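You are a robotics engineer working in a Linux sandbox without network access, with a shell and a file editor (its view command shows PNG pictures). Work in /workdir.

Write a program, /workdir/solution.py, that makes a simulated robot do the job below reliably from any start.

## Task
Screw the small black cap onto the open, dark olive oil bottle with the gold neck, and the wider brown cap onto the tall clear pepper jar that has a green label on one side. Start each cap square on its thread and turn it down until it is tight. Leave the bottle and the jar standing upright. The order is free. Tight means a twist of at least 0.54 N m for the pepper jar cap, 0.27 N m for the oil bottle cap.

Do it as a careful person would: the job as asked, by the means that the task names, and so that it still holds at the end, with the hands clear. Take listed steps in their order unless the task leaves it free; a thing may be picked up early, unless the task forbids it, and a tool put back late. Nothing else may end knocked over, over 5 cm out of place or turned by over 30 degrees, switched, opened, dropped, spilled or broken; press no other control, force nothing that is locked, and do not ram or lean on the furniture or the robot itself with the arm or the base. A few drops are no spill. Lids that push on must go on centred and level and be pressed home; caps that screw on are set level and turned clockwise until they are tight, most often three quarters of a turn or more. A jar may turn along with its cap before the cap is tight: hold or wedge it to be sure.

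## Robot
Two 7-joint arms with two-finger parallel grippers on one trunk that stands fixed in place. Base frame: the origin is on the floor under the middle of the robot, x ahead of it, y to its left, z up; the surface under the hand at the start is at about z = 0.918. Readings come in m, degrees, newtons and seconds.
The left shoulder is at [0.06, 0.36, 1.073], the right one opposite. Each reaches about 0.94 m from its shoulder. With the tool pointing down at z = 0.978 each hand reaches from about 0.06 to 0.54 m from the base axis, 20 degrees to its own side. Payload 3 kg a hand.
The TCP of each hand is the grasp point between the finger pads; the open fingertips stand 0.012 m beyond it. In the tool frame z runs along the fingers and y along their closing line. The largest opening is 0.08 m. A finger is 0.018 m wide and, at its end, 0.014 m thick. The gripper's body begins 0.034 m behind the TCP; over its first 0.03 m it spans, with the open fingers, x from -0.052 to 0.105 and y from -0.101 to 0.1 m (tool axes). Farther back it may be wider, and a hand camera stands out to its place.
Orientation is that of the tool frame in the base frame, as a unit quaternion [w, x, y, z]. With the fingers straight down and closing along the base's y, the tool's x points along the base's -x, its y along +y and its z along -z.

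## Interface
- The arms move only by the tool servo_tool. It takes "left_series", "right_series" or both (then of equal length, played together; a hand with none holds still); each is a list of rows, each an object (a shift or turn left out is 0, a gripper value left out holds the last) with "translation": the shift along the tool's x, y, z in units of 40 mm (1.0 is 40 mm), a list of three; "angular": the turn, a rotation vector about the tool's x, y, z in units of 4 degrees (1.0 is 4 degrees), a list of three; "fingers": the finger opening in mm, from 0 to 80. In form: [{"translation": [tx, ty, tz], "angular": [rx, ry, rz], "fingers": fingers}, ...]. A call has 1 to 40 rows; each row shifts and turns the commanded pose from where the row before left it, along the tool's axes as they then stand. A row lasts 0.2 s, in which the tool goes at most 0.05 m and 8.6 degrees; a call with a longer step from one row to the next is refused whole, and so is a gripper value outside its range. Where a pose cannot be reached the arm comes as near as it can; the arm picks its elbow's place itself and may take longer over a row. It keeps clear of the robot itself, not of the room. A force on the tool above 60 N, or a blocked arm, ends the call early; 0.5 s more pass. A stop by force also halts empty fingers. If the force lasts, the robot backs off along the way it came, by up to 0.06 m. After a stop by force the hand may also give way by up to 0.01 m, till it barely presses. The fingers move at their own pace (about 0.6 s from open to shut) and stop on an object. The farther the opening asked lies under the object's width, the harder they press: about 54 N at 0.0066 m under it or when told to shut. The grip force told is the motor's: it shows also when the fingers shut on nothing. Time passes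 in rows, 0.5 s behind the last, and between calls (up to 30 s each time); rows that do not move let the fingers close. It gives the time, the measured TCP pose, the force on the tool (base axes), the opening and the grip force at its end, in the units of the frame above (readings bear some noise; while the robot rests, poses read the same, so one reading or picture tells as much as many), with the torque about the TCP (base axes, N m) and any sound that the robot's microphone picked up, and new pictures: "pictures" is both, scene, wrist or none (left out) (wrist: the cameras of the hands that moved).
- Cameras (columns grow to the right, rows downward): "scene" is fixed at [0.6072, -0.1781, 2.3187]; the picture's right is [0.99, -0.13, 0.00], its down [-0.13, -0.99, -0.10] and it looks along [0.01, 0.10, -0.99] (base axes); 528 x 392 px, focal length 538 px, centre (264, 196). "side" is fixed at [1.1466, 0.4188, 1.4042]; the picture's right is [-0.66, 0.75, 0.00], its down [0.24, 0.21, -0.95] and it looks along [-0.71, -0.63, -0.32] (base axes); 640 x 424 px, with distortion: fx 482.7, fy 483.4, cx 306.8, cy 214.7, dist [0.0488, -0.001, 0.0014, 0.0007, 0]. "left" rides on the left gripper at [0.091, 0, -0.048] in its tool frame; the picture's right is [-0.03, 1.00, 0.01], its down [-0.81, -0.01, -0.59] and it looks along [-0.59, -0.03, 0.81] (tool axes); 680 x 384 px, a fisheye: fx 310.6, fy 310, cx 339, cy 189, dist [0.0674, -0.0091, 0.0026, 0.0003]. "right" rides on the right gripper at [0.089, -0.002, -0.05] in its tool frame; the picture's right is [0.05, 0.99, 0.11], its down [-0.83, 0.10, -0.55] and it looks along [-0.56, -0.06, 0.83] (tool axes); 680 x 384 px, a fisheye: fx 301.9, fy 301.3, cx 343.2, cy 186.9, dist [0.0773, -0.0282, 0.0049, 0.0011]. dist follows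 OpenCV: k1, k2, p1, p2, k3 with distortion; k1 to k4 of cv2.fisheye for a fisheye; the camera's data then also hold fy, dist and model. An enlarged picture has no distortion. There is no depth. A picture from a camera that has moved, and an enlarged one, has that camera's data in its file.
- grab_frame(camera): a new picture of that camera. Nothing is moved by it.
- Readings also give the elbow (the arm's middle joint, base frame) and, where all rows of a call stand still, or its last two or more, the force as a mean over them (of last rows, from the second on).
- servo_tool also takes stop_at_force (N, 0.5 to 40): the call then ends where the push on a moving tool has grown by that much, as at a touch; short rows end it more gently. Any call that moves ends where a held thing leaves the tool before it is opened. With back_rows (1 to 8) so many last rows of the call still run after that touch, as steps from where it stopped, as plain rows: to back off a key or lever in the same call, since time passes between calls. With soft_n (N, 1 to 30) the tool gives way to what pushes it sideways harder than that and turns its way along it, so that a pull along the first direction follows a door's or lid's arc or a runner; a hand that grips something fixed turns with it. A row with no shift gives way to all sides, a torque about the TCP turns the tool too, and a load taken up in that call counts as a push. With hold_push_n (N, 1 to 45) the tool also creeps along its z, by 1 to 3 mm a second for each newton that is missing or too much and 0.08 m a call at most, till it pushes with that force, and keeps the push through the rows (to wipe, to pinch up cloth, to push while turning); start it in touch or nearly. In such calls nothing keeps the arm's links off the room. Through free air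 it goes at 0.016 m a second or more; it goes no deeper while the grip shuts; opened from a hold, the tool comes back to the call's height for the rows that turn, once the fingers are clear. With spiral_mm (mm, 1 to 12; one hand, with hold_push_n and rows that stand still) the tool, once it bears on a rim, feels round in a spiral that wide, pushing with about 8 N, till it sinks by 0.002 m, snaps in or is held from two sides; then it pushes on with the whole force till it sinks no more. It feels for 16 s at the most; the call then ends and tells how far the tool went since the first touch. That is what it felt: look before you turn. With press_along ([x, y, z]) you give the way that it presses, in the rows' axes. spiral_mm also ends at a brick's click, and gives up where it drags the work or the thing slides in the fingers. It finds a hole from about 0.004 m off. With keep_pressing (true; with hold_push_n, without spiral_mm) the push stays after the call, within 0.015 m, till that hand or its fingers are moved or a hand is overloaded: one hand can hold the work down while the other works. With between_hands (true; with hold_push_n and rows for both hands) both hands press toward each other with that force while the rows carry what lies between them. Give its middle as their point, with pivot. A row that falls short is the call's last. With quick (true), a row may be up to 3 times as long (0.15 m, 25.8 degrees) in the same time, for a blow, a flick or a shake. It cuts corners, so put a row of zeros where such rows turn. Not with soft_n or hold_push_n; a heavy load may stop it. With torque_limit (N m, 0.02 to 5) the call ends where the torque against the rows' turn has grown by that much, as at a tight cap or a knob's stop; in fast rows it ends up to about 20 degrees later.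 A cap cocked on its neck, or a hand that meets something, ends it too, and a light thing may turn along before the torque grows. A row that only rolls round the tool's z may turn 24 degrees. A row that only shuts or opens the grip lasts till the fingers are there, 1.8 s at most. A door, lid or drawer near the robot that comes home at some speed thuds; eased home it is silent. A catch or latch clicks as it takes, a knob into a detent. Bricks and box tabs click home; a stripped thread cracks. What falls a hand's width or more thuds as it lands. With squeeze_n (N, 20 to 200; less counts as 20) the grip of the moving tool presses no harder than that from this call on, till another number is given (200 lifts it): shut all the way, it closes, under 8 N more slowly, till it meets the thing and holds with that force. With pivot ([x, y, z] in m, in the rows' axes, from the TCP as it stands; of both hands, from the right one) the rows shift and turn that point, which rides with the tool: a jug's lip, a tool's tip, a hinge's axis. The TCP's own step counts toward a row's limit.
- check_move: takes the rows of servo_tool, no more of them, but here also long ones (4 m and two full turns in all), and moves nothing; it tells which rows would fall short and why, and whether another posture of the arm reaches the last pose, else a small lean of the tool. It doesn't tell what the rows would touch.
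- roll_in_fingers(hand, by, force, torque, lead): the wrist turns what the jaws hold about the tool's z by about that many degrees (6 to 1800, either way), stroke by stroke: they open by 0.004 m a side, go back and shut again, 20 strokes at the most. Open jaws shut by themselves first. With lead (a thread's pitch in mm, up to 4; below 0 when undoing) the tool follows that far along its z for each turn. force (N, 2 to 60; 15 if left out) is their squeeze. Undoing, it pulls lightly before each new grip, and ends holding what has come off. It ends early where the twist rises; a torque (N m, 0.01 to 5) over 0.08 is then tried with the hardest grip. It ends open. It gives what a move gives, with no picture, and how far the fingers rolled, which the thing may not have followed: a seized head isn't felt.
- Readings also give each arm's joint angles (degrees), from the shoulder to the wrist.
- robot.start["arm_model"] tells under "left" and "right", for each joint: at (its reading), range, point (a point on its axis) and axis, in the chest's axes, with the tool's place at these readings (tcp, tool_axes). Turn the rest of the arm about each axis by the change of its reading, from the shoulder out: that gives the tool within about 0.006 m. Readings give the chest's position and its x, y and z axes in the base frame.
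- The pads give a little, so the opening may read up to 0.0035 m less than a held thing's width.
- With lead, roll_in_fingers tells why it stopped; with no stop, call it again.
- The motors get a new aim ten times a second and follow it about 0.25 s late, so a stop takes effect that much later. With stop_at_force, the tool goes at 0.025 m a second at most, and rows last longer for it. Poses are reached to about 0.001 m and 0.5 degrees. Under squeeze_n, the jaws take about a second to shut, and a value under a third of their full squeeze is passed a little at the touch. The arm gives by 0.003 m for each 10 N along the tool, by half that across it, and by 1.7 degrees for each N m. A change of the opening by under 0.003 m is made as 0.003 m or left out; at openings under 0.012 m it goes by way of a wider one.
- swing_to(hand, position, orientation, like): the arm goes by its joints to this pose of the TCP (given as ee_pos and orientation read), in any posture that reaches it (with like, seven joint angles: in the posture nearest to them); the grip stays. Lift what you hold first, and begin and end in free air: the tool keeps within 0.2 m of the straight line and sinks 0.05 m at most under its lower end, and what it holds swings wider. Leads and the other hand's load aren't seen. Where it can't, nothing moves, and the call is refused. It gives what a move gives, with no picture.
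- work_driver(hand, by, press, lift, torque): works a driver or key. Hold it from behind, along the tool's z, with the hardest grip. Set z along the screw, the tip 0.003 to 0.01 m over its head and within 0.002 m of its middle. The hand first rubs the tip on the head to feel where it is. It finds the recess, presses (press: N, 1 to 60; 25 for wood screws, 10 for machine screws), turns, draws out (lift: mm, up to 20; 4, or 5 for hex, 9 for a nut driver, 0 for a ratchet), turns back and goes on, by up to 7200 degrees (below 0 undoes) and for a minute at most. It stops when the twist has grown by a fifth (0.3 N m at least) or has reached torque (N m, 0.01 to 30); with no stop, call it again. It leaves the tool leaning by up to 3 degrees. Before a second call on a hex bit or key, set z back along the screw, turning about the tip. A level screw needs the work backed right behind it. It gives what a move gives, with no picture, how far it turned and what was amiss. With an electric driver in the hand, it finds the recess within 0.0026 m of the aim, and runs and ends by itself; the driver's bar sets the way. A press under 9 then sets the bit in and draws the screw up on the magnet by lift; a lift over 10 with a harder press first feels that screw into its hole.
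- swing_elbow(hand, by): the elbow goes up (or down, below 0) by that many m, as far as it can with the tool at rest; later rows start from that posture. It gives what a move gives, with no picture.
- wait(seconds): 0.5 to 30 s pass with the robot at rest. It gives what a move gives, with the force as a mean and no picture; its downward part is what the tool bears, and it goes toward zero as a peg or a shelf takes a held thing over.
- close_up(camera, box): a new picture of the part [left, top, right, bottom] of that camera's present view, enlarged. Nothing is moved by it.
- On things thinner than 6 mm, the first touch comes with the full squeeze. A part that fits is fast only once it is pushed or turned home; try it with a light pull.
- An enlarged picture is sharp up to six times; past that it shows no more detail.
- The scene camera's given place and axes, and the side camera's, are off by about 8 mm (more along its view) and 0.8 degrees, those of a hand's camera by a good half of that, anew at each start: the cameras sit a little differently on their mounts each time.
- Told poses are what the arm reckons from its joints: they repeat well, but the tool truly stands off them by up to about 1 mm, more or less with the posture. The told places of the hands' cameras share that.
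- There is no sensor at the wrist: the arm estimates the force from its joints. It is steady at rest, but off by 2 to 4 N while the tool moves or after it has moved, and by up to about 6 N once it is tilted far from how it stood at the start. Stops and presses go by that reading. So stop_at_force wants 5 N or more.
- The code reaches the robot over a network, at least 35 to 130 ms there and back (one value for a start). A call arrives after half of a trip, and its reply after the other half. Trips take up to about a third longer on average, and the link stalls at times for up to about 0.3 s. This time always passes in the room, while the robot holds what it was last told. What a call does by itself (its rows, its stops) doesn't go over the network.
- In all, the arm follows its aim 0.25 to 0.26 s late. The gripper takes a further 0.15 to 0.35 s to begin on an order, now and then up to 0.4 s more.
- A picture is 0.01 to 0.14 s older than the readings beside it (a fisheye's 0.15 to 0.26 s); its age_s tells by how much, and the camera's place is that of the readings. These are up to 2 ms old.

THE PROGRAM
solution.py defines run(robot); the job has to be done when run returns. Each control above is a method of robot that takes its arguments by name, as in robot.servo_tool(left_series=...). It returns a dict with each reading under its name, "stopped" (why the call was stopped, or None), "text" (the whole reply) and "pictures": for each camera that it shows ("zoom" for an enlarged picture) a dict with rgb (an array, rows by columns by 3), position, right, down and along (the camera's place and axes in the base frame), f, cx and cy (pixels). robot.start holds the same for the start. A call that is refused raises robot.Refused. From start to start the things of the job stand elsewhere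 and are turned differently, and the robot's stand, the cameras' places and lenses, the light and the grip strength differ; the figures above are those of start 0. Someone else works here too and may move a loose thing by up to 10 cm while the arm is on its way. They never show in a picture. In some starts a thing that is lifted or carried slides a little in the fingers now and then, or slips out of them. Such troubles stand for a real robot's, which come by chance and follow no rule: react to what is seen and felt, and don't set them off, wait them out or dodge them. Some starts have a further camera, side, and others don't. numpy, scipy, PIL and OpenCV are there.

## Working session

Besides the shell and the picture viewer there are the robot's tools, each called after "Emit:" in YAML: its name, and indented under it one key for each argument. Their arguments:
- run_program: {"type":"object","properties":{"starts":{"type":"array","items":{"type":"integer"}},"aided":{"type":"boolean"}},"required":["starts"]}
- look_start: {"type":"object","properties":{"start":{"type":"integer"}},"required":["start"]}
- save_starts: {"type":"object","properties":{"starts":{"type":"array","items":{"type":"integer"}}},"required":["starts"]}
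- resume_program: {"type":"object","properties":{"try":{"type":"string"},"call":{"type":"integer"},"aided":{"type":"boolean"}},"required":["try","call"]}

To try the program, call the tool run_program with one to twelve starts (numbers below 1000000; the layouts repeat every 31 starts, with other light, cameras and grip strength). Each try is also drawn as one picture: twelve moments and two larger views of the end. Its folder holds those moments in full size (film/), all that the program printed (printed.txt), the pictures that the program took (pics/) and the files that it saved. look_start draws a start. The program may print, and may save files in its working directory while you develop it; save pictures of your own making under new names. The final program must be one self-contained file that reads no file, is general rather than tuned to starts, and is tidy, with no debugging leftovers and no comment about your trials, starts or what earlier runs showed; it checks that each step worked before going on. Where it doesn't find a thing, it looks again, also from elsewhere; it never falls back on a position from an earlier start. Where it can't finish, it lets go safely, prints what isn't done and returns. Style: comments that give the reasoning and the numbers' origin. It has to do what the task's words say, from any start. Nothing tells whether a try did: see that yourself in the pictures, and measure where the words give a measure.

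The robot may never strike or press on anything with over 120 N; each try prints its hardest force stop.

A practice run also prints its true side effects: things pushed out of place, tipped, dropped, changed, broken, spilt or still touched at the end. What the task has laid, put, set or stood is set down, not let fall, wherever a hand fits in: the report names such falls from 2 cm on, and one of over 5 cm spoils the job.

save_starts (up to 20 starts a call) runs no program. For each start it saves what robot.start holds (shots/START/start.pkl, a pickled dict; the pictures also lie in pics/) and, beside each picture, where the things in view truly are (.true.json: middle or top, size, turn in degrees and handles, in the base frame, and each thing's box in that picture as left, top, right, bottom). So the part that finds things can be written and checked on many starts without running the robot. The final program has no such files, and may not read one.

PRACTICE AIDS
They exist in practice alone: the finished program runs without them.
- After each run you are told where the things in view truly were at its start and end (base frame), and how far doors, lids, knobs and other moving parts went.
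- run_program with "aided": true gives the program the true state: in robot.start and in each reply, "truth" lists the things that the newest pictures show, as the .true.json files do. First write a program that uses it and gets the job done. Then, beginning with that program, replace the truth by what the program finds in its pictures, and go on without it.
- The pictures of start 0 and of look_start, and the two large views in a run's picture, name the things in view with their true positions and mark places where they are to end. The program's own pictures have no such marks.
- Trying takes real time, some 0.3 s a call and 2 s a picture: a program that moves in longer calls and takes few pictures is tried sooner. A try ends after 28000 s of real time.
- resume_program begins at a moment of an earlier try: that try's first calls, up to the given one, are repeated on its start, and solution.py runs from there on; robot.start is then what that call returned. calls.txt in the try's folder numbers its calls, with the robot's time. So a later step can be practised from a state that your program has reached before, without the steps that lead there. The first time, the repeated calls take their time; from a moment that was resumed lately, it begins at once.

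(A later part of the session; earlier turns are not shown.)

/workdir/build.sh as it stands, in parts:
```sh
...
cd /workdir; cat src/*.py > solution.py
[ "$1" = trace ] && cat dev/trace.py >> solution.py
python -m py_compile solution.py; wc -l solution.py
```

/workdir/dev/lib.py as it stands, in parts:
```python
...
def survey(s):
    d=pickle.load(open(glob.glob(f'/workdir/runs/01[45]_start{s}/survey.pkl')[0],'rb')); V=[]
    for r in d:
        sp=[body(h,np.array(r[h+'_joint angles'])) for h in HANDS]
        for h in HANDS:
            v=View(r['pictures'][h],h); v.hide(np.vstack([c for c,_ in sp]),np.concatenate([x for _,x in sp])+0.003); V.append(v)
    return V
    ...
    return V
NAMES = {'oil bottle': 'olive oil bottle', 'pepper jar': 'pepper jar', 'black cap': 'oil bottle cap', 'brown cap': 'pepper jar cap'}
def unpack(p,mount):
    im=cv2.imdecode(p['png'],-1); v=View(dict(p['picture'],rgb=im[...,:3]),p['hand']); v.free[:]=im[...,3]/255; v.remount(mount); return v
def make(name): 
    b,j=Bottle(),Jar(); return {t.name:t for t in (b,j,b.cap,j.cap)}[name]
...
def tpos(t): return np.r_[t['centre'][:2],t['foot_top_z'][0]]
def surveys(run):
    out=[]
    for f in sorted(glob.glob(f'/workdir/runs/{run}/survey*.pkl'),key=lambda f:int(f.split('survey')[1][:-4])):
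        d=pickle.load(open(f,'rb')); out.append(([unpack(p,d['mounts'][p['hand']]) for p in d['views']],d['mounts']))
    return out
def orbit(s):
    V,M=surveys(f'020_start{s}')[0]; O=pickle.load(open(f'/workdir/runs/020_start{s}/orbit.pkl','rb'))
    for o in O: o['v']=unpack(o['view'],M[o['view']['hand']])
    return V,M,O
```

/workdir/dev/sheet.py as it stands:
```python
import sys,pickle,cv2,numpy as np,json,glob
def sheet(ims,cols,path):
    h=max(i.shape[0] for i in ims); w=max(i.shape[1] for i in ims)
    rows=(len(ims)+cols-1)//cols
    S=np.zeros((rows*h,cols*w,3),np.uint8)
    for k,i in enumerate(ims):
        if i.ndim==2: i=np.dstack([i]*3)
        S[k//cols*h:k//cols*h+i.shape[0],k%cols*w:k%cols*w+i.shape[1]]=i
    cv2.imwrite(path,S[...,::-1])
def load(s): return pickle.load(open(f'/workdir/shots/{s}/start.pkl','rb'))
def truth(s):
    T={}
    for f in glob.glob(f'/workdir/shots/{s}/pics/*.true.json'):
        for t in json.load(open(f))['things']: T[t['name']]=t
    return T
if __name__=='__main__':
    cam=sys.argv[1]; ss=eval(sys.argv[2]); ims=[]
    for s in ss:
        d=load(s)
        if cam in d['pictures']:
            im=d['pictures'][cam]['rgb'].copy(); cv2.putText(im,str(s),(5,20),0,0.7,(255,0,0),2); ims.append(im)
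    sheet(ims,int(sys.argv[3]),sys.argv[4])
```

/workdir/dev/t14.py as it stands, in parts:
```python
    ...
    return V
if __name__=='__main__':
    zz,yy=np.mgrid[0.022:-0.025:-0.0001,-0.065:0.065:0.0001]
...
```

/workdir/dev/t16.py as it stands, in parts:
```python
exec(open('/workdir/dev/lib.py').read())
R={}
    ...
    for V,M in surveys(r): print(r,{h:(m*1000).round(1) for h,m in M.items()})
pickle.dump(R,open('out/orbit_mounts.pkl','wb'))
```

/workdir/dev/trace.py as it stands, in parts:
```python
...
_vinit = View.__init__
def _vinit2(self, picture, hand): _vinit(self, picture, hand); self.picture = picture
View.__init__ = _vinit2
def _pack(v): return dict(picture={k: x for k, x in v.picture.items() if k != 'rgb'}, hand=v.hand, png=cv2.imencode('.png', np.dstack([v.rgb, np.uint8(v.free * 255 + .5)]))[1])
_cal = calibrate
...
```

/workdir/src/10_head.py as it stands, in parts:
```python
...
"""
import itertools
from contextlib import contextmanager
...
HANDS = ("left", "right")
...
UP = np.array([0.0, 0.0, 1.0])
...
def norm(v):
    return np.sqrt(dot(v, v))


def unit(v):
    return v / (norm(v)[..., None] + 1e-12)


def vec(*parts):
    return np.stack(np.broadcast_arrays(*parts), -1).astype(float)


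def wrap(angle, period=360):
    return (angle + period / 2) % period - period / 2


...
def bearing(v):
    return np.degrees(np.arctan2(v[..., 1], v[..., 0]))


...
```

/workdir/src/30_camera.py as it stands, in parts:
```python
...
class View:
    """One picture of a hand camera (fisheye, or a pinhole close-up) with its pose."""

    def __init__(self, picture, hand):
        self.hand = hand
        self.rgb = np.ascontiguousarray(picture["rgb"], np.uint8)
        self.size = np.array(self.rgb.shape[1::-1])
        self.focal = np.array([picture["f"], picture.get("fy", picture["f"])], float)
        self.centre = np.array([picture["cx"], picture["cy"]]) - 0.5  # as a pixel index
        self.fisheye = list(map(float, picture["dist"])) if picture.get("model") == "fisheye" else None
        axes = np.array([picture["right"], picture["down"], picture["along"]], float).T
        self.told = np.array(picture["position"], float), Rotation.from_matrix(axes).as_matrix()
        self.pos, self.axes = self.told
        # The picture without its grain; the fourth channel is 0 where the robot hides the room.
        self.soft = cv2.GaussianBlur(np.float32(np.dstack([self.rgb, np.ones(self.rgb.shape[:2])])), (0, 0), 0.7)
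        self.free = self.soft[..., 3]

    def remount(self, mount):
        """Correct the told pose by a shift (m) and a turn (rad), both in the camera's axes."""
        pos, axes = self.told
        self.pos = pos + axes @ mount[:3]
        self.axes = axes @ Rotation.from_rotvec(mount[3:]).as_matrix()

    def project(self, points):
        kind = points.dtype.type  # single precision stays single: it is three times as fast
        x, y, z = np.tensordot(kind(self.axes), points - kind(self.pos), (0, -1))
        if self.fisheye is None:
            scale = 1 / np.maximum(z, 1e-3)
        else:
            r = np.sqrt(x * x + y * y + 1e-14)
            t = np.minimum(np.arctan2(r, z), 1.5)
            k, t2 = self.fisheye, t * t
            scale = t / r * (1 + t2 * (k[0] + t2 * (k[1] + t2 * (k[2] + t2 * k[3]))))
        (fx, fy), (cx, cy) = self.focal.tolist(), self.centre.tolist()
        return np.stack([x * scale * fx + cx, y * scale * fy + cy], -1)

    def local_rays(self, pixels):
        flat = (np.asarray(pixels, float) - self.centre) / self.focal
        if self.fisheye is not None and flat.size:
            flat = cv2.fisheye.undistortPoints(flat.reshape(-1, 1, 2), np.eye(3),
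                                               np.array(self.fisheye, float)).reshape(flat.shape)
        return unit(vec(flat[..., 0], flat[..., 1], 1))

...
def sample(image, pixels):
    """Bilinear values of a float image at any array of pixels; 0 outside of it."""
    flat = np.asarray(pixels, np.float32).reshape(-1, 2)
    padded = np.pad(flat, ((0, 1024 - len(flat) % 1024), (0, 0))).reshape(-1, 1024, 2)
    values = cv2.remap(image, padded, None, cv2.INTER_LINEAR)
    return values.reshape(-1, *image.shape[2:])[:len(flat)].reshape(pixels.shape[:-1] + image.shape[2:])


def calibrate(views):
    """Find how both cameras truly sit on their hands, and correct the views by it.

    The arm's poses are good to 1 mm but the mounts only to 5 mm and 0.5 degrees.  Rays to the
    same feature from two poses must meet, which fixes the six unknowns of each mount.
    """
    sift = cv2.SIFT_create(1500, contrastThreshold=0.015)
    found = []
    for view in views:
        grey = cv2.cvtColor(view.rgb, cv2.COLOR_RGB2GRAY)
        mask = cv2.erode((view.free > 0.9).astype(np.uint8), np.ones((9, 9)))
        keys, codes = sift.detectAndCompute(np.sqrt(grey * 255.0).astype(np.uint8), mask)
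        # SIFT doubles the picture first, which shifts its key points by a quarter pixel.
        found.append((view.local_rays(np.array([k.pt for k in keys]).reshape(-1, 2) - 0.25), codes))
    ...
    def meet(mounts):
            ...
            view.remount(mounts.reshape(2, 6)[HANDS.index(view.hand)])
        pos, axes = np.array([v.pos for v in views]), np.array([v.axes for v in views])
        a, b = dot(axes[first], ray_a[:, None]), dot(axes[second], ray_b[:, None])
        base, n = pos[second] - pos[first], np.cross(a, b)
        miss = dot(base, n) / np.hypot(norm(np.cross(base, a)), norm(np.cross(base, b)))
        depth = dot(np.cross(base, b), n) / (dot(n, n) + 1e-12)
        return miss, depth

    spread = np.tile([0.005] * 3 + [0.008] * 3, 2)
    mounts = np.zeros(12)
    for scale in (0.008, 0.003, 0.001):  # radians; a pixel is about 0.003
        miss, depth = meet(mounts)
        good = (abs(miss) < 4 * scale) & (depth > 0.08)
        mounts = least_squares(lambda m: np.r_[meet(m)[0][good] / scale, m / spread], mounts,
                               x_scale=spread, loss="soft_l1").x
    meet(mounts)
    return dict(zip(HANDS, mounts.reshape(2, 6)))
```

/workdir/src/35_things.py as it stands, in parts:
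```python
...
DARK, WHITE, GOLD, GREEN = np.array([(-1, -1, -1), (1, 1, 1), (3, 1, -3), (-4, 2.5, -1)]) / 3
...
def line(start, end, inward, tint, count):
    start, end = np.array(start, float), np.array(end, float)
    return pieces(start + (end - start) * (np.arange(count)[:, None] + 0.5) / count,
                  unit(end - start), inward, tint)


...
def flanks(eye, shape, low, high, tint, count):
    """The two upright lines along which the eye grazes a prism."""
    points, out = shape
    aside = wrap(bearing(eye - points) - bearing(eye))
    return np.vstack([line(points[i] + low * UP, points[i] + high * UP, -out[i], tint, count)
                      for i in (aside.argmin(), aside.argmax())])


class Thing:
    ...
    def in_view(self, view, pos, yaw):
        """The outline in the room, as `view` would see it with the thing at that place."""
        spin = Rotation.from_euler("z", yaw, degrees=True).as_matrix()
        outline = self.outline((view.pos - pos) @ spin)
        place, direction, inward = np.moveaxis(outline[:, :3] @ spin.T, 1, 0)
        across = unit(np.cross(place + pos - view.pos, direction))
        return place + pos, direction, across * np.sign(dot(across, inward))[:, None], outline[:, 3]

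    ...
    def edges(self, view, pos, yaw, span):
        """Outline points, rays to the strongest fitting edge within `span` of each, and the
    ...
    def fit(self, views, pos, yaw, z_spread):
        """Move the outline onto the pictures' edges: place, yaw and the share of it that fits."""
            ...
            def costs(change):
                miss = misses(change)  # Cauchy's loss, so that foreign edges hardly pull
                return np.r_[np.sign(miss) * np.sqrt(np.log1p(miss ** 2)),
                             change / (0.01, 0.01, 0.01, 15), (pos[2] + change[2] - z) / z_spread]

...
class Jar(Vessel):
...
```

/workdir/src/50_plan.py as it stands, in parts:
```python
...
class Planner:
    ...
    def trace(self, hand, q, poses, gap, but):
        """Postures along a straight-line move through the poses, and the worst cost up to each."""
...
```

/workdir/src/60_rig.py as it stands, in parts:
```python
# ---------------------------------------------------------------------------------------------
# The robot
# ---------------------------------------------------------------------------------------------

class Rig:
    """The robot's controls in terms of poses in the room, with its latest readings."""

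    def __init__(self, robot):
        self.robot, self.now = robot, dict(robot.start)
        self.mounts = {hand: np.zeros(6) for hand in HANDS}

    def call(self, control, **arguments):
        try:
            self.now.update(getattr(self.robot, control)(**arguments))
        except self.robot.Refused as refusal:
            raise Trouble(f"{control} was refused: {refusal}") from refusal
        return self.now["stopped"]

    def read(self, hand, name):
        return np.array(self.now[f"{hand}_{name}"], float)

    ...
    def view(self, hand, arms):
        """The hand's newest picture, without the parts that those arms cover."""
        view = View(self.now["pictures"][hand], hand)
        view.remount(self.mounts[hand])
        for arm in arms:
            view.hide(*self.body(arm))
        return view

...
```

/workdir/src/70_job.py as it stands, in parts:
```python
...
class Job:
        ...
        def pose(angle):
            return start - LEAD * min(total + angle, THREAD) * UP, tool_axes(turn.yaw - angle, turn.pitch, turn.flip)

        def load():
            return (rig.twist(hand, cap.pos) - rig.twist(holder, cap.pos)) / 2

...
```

View /workdir/out/a.png

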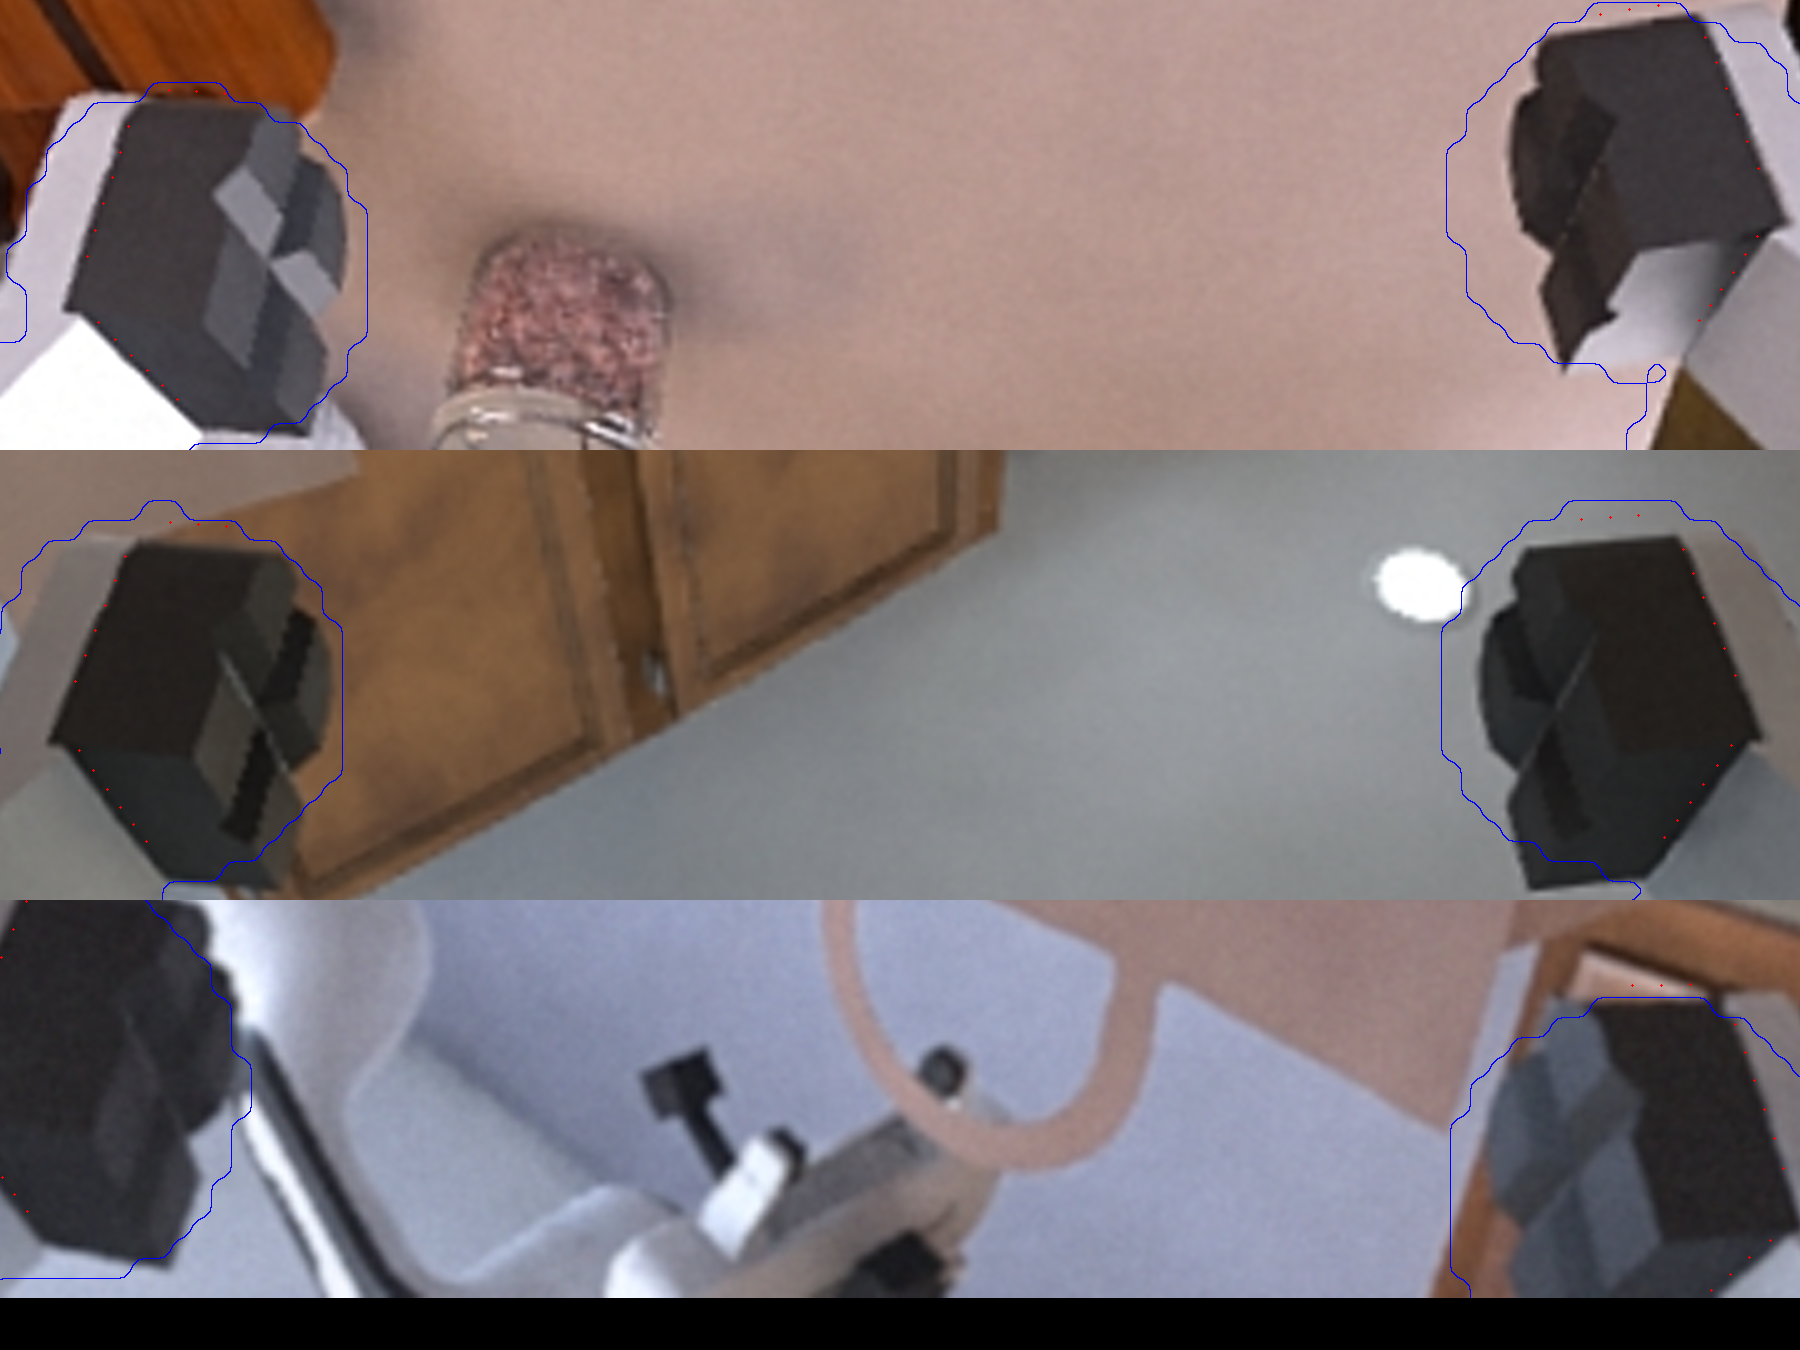

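```bash
cd /workdir && cat > dev/t17.py <<'E'
exec(open('/workdir/dev/lib.py').read())
import copy
class Pads(Thing):
    def __init__(self,y=0.0495,z0=-0.0055,z1=0.009,which=(0,1,2)): self.p=y,z0,z1; self.which=which
    def outline(self,eye):
        y,z0,z1=self.p
        return np.vstack([[line((0.009,s*y,z0+0.001),(0.009,s*y,z1-0.001),(0,-s,0),DARK,6),
                 line((0.006,s*y,z0),(-0.008,s*y,z0),(0,-s,0),DARK,6),
                 line((0.009,s*0.042,z1),(0.009,s*0.049,z1),-UP,DARK,4)][k] for s in (1,-1) for k in self.which])
def local(v,pose):
    l=copy.copy(v); l.pos,l.axes=(v.pos-pose[0])@pose[1],pose[1].T@v.axes; l.soft=v.soft.copy(); l.soft[...,3]=1; return l
def resid(t,L,pos,yaw,span=0.0015):
    D={}
    for l in L:
        P,_,ac,_=t.in_view(l,pos,yaw); place,rays,d,px,_=t.edges(l,pos,yaw,span)
        for p,r in zip(place,rays):
            i=norm(P-p).argmin(); D.setdefault(i,[]).append((l.pos+r*norm(p-l.pos)-p)@ac[i])
    return np.array([np.median(D.get(i,[np.nan])) for i in range(len(P))])
if __name__=='__main__':
  R=pickle.load(open('out/orbit_mounts.pkl','rb')); A=[]; Rs=[]
  for s in (2,0,9):
    V,M,O=orbit(s)
    for h in HANDS:
        for o in O: o['v'].remount(R[s][o['v'].hand])
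        L=[local(o['v'],o['pose']) for o in O if o['v'].hand==h]
        r=[Pads(which=w).fit(L,np.zeros(3),0,0.01) for w in ((0,1,2),(0,1),(0,2))]
        print(s,h,L[0].pos,*['%s %.2f %.2f |'%((p*1000).round(2),y,sh) for p,y,sh in r]); A.append([x[0] for x in r]); Rs.append(resid(Pads(),L,*r[0][:2]))
  print(np.mean(A,0)*1000,np.std(A,0)*1000); print((np.nanmean(Rs,0)*1000).round(2).reshape(2,-1)); print((np.nanstd(Rs,0)*1000).round(2).reshape(2,-1))
E
python dev/t17.py
```

```text
2 left [ 0.0902  0.0056 -0.0413] [ 0.33 -0.14  0.58] 0.06 0.96 | [ 0.25 -0.2   0.49] -0.12 0.98 | [ 0.22 -0.1   0.78] 0.15 0.93 |
2 right [ 0.0892  0.0068 -0.0414] [ 0.16 -0.1   0.55] -0.10 0.91 | [ 0.11 -0.07  0.54] 0.03 0.97 | [ 0.13 -0.13  0.6 ] -0.14 0.89 |
0 left [ 0.0852 -0.0004 -0.0461] [-0.14 -0.03  0.51] 0.20 0.98 | [-0.13 -0.02  0.52] 0.24 0.98 | [-0.13 -0.05  0.49] 0.19 0.97 |
0 right [ 0.0945 -0.0018 -0.0503] [-0.07 -0.23  0.96] 0.16 0.94 | [ 0.02 -0.2   1.01] 0.32 0.98 | [ 0.01 -0.27  0.81] 0.11 0.92 |
9 left [ 0.082  -0.0074 -0.0361] [0.26 0.08 0.72] 0.69 0.88 | [0.18 0.19 0.59] 0.89 0.95 | [ 0.1  -0.01  1.01] 0.41 0.89 |
9 right [ 0.0782 -0.008  -0.0378] [ 0.19 -0.05  0.61] 0.34 0.96 | [0.16 0.06 0.55] 0.71 0.98 | [ 0.07 -0.21  0.81] 0.11 0.96 |
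[[ 0.1223 -0.0785  0.6548]
 [ 0.0982 -0.0406  0.6166]
 [ 0.0691 -0.1306  0.7496]] [[0.1698 0.0947 0.1518]
 [0.1231 0.1378 0.1801]
 [0.1079 0.0893 0.1671]]
[[ 0.01  0.04  0.04  0.03  0.07  0.08 -0.04 -0.06 -0.02 -0.03 -0.04 -0.06 -0.08 -0.11 -0.12  0.03]
 [-0.06 -0.06 -0.03  0.02  0.04  0.04  0.    0.01 -0.01  0.03  0.01 -0.   -0.04 -0.02 -0.06  0.07]]
[[0.06 0.06 0.06 0.06 0.06 0.05 0.11 0.08 0.05 0.02 0.05 0.04 0.1  0.11 0.11 0.08]
 [0.04 0.05 0.05 0.03 0.06 0.03 0.06 0.06 0.05 0.08 0.06 0.05 0.09 0.07 0.1  0.11]]
```

```bash
cd /workdir && python - <<'E'
p='src/30_camera.py'; s=open(p).read()
i=s.index("def calibrate(views):"); cal=s[i:]; s=s[:i]
s=s.replace('"""One picture of a hand camera (fisheye, or a pinhole close-up) with its pose."""','"""One picture of a hand\'s fisheye camera, with the poses of the camera and of the hand."""')
s=s.replace("def __init__(self, picture, hand):\n        self.hand = hand","def __init__(self, picture, hand, hand_pose):\n        self.hand, self.hand_pose = hand, hand_pose")
s=s.replace('''list(map(float, picture["dist"])) if picture.get("model") == "fisheye" else None''','''list(map(float, picture["dist"]))''')
s=s.replace('''        if self.fisheye is None:
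            scale = 1 / np.maximum(z, 1e-3)
        else:
            r = np.sqrt(x * x + y * y + 1e-14)
            t = np.minimum(np.arctan2(r, z), 1.5)
            k, t2 = self.fisheye, t * t
            scale = t / r * (1 + t2 * (k[0] + t2 * (k[1] + t2 * (k[2] + t2 * k[3]))))
''','''        r = np.sqrt(x * x + y * y + 1e-14)
        t = np.minimum(np.arctan2(r, z), 1.5)
        k, t2 = self.fisheye, t * t
        scale = t / r * (1 + t2 * (k[0] + t2 * (k[1] + t2 * (k[2] + t2 * k[3]))))
''').replace("if self.fisheye is not None and flat.size:","if flat.size:").replace("np.array(self.fisheye, float)","np.array(self.fisheye)")
s=s.replace('''    def project(self, points):''','''    def in_tool_frame(self):
        """The same picture with the hand as the world, and nothing hidden."""
        view, (tcp, tool) = copy.deepcopy(self), self.hand_pose
        view.pos, view.axes, view.soft[..., 3] = (self.pos - tcp) @ tool, tool.T @ self.axes, 1
        return view

    def project(self, points):''')
open(p,'w').write(s)
cal=cal.replace('''    same feature from two poses must meet, which fixes the six unknowns of each mount.
''','''    same feature from two poses must meet, which fixes each camera's turn and, roughly, its place;
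    the finger pads in its pictures then fix the place to 0.2 mm.
''')
cal=cal[:cal.index("    spread = np.tile")]+'''    def costs(mounts):
        miss = meet(mounts)[0][good] / scale
        off = [view.pos + view.axes @ tcps[view.hand] - view.hand_pose[0] for view in views if view.hand in tcps]
        return np.r_[miss / (1 + miss ** 2) ** 0.25, mounts / spread, np.ravel(off) / 5e-5]

    spread = np.tile([0.005] * 3 + [0.008] * 3, 2)
    mounts, tcps = np.zeros(12), {}  # tcps: where each camera sees its TCP, in its own axes
    for scale in (0.008, 0.003, 0.001, 0.001):  # radians; a pixel is about 0.003
        miss, depth = meet(mounts)
        good = (abs(miss) < 4 * scale) & (depth > 0.08)
        for hand in HANDS if scale < 0.002 else ():
            own = [view.in_tool_frame() for view in views if view.hand == hand]
            tcp, _, share = Pads().fit(own, np.zeros(3), 0, 0.01)
            if share > 0.6:
                tcps[hand] = np.mean([(tcp - view.pos) @ view.axes for view in own], 0)
        mounts = least_squares(costs, mounts, x_scale=spread).x
    meet(mounts)
    return dict(zip(HANDS, mounts.reshape(2, 6)))


'''
head='''# ---------------------------------------------------------------------------------------------
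# Calibration
# ---------------------------------------------------------------------------------------------

class Pads(Thing):
    """The dark pads of the wide open fingers, in the tool frame: outer edge, rear edge and tip."""

    def __init__(self):
        super().__init__("finger pads", (0.0091, 0.0495, 0, 0.0097))

    def outline(self, eye):
        (x, y, _, tip), rear = self.solids[0], -0.0049
        return np.vstack([part for s in (1, -1) for part in (
            line((x, s * y, rear + 0.001), (x, s * y, tip - 0.001), (0, -s, 0), DARK, 6),
            line((x - 0.003, s * y, rear), (0.001 - x, s * y, rear), (0, -s, 0), DARK, 6),
            line((x, s * 0.042, tip), (x, s * y, tip), -UP, DARK, 4))])


'''
open('src/37_calibrate.py','w').write(head+cal)
p='src/10_head.py'; s=open(p).read(); s=s.replace("import itertools","import copy\nimport itertools"); open(p,'w').write(s)
p='src/60_rig.py'; s=open(p).read(); s=s.replace('View(self.now["pictures"][hand], hand)','View(self.now["pictures"][hand], hand, self.pose(hand))'); open(p,'w').write(s)
p='dev/trace.py'; s=open(p).read()
s=s.replace("def _vinit2(self, picture, hand): _vinit(self, picture, hand);","def _vinit2(self, picture, *a): _vinit(self, picture, *a);").replace("hand=v.hand, png=","hand=v.hand, pose=v.hand_pose, png=")
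open(p,'w').write(s)
p='dev/lib.py'; s=open(p).read()
s=s.replace("v=View(r['pictures'][h],h);","v=View(r['pictures'][h],h,(np.array(r[h+'_ee_pos']),Rotation.from_quat(np.roll(r[h+'_orientation'],-1)).as_matrix()));")
s=s.replace("p['hand']); v.free[:]","p['hand'],p.get('pose')); v.free[:]")
s+='''
def fill_poses(V,O):
    "older saves lack the hand's pose: derive it from the camera's told pose"
    for h in HANDS:
        own=[o for o in O if o['v'].hand==h]
        t=np.mean([(o['pose'][0]-o['v'].told[0])@o['v'].told[1] for o in own],0); R=Rotation.from_matrix([o['v'].told[1].T@o['pose'][1] for o in own]).mean().as_matrix()
        for v in V+[o['v'] for o in own]:
            if v.hand==h: v.hand_pose=(v.told[0]+v.told[1]@t,v.told[1]@R)
'''
open(p,'w').write(s)
E
cat > dev/t16.py <<'E'
exec(open('/workdir/dev/lib.py').read())
R={}; f=lambda M:' '.join(str((m*1000).round(1)) for m in M.values())
for s in (2,0,9):
    V,M,O=orbit(s); fill_poses(V,O); print(s,'survey',f(calibrate(V)))
    M=calibrate(V+[o['v'] for o in O]); print('  both  ',f(M)); R[s]=M
    if s==2:
      for r in ('016_start2','017_start2','019_start2'):
        for V,M in surveys(r): fill_poses(V,O); t=time.time(); print('        ',f(calibrate(V)),round(time.time()-t,1))
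pickle.dump(R,open('out/orbit_mounts.pkl','wb'))
E
python dev/t16.py
```

```text
2 survey [-0.6 -1.1  6.8  0.   0.3 -2.6] [ 4.1 -2.   3.6  2.6 -5.1 -8. ]
  both   [-0.5 -1.1  6.8  0.2 -0.4 -2.6] [ 4.1 -2.   3.6  2.8 -4.9 -8.2]
         [-0.3 -1.2  6.9 -1.1 -1.4 -2.6] [ 4.3 -2.1  3.7  1.4 -6.1 -8. ] 3.9
         [-0.5 -1.1  6.9 -0.1 -0.1 -3.8] [ 5.4 -1.2  4.2  3.1 -5.9 -7.9] 4.1
         [-0.7 -1.   6.8  0.5  1.1 -3.7] [ 4.3 -1.3  3.1  3.2 -3.7 -8.6] 3.8
         [-0.5 -1.   6.8  1.3 -0.6 -3.9] [ 4.1 -2.   3.6  3.1 -5.  -9.1] 3.6
         [-0.7 -1.   6.8  1.1  0.9 -3. ] [ 4.1 -2.   3.6  3.3 -4.7 -7.8] 3.6
         [-0.  -1.8  6.  -0.6 -1.  -3.2] [ 4.1 -2.   3.6  2.6 -4.4 -7.9] 3.7
0 survey [-1.1  4.3  4.6 -4.9  3.4 -4.9] [ 0.2 -4.  -3.1 -6.1  7.1  5.8]
  both   [-0.8  4.4  4.6 -4.2  1.4 -4.8] [ 0.4 -4.  -3.1 -5.3  5.3  5.9]
9 survey [-4.2 -3.3 12.8 -0.3 -6.6 -2.3] [-1.3  1.3  9.9 -7.3  2.4  1.1]
  both   [-4.  -3.3 12.7  0.9 -8.5 -3.1] [-1.1  1.4  9.8 -6.5  1.3  0.2]
```

```bash
cd /workdir && cat >> dev/lib.py <<'E'
def orbits():
    R=pickle.load(open('/workdir/out/orbit_mounts.pkl','rb'))
    for s in (2,0,9):
        V,M,O=orbit(s); fill_poses(V,O); N=[o['v'] for o in O]
        for v in V+N: v.remount(R[s][v.hand])
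        T={}
        for o in O: T.update(o['truth'])
        yield s,V,N,T
E
cat > dev/t18.py <<'E'
exec(open('/workdir/dev/lib.py').read())
rows=[]; lab=[]
for s,V,N,T in orbits():
    for n in NAMES:
        t=make(n); tt=T[NAMES[n]]
        print(s,n,*['%s %.1f %.2f |'%(((p-tpos(tt))*1000).round(1),wrap(y-tt['yaw'])*(n=='pepper jar'),sh) for p,y,sh in (t.fit(W,tpos(tt),tt['yaw'],0.01) for W in (V,N))])
    tt=T['pepper jar']; pos,yaw=tpos(tt),tt['yaw']; spin=Rotation.from_euler('z',yaw,degrees=True).as_matrix()
    for v in N:
        eye=(v.pos-pos)@spin
        if not 0.07<norm(eye[:2])<0.3: continue
        F=flanks(eye,Jar.body,0.05,0.135,DARK,30).reshape(2,30,4,3)
        for f in F:
            out=-f[0,2]; P=f[:,0][:,None]+np.linspace(-.01,.01,201)[:,None]*out
            S=sample(v.soft,v.project(P@spin.T+pos)); ok=S[...,3].min(1)>.9
            if ok.sum()>15:
                pr=np.log(S[ok][...,:3].mean(-1)+10); pr=np.median(pr-pr[:,-30:].mean(1)[:,None],0); rows.append((bearing(out)%180,pr))
        for y,sg in ((0.036,1),(-0.036,-1)):
            if sg*unit(eye-0.1*UP)[1]>0.6:
                zz,xx=np.mgrid[0.21:-0.01:661j,-0.045:0.045:271j]
                im=sample(v.rgb.astype(np.float32),v.project(vec(xx,y,zz)@spin.T+pos)).astype(np.uint8).copy()
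                im[::30,15::30]=(255,0,0); im[1::30,15::30]=(255,0,0); lab.append((norm(eye-0.1*UP),sg,im))
img=np.zeros((900,603,3),np.uint8)
for a,pr in sorted(rows,key=lambda r:r[0]): img[int(a*5):int(a*5)+12]=np.repeat(np.clip(170+pr*300,0,255),3)[None,:,None]
img[:,301]=(255,0,0); img[::10,1::30]=(0,255,0)
lab.sort(key=lambda l:l[0]); L=[l[2] for l in lab if l[1]>0][:2]+[l[2] for l in lab if l[1]<0][:3]
from PIL import Image
Image.fromarray(np.hstack([img]+[np.pad(l,((0,239),(0,0),(0,0))) for l in L])).save('out/a.png')
E
python dev/t18.py
```

```text
2 oil bottle [ 0.  -0.7  0. ] 0.0 0.77 | [-0.3  0.1  1.2] 0.0 0.76 |
2 pepper jar [ 1.3 -0.8 -0.3] 0.7 0.52 | [-0.4  0.3  0.9] -1.5 0.42 |
2 black cap [ 0.7 -0.7 -1.3] 0.0 0.88 | [ 0.1 -0.5 -0.8] -0.0 0.90 |
2 brown cap [ 0.9 -0.2 -1.5] -0.0 0.82 | [ 0.2 -0.1 -0.6] -0.0 0.84 |
0 oil bottle [-0.6  0.6  1.1] -0.0 0.79 | [-0.8  0.4  1.7] -0.0 0.77 |
0 pepper jar [0.1 0.7 1. ] -1.5 0.47 | [-1.4  1.6  1.4] 1.1 0.36 |
0 black cap [-0.3  1.1  0.3] 0.0 0.95 | [-0.3  1.3  0.3] 0.0 0.98 |
0 brown cap [0.5 0.7 0.1] 0.0 0.88 | [0.4 0.5 0.4] 0.0 0.89 |
9 oil bottle [-0.8  0.2  1.1] -0.0 0.71 | [-0.2  0.5  1.6] 0.0 0.69 |
9 pepper jar [-0.7 -1.   0.5] -0.2 0.51 | [-1.6 -1.8  1.8] -1.5 0.48 |
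9 black cap [-0.6  0.  -0.3] 0.0 0.81 | [-0.2 -0.5 -0.2] 0.0 0.72 |
9 brown cap [-0.1  0.1 -0.6] 0.0 0.78 | [ 0.2 -0.5 -0. ] -0.0 0.79 |
```

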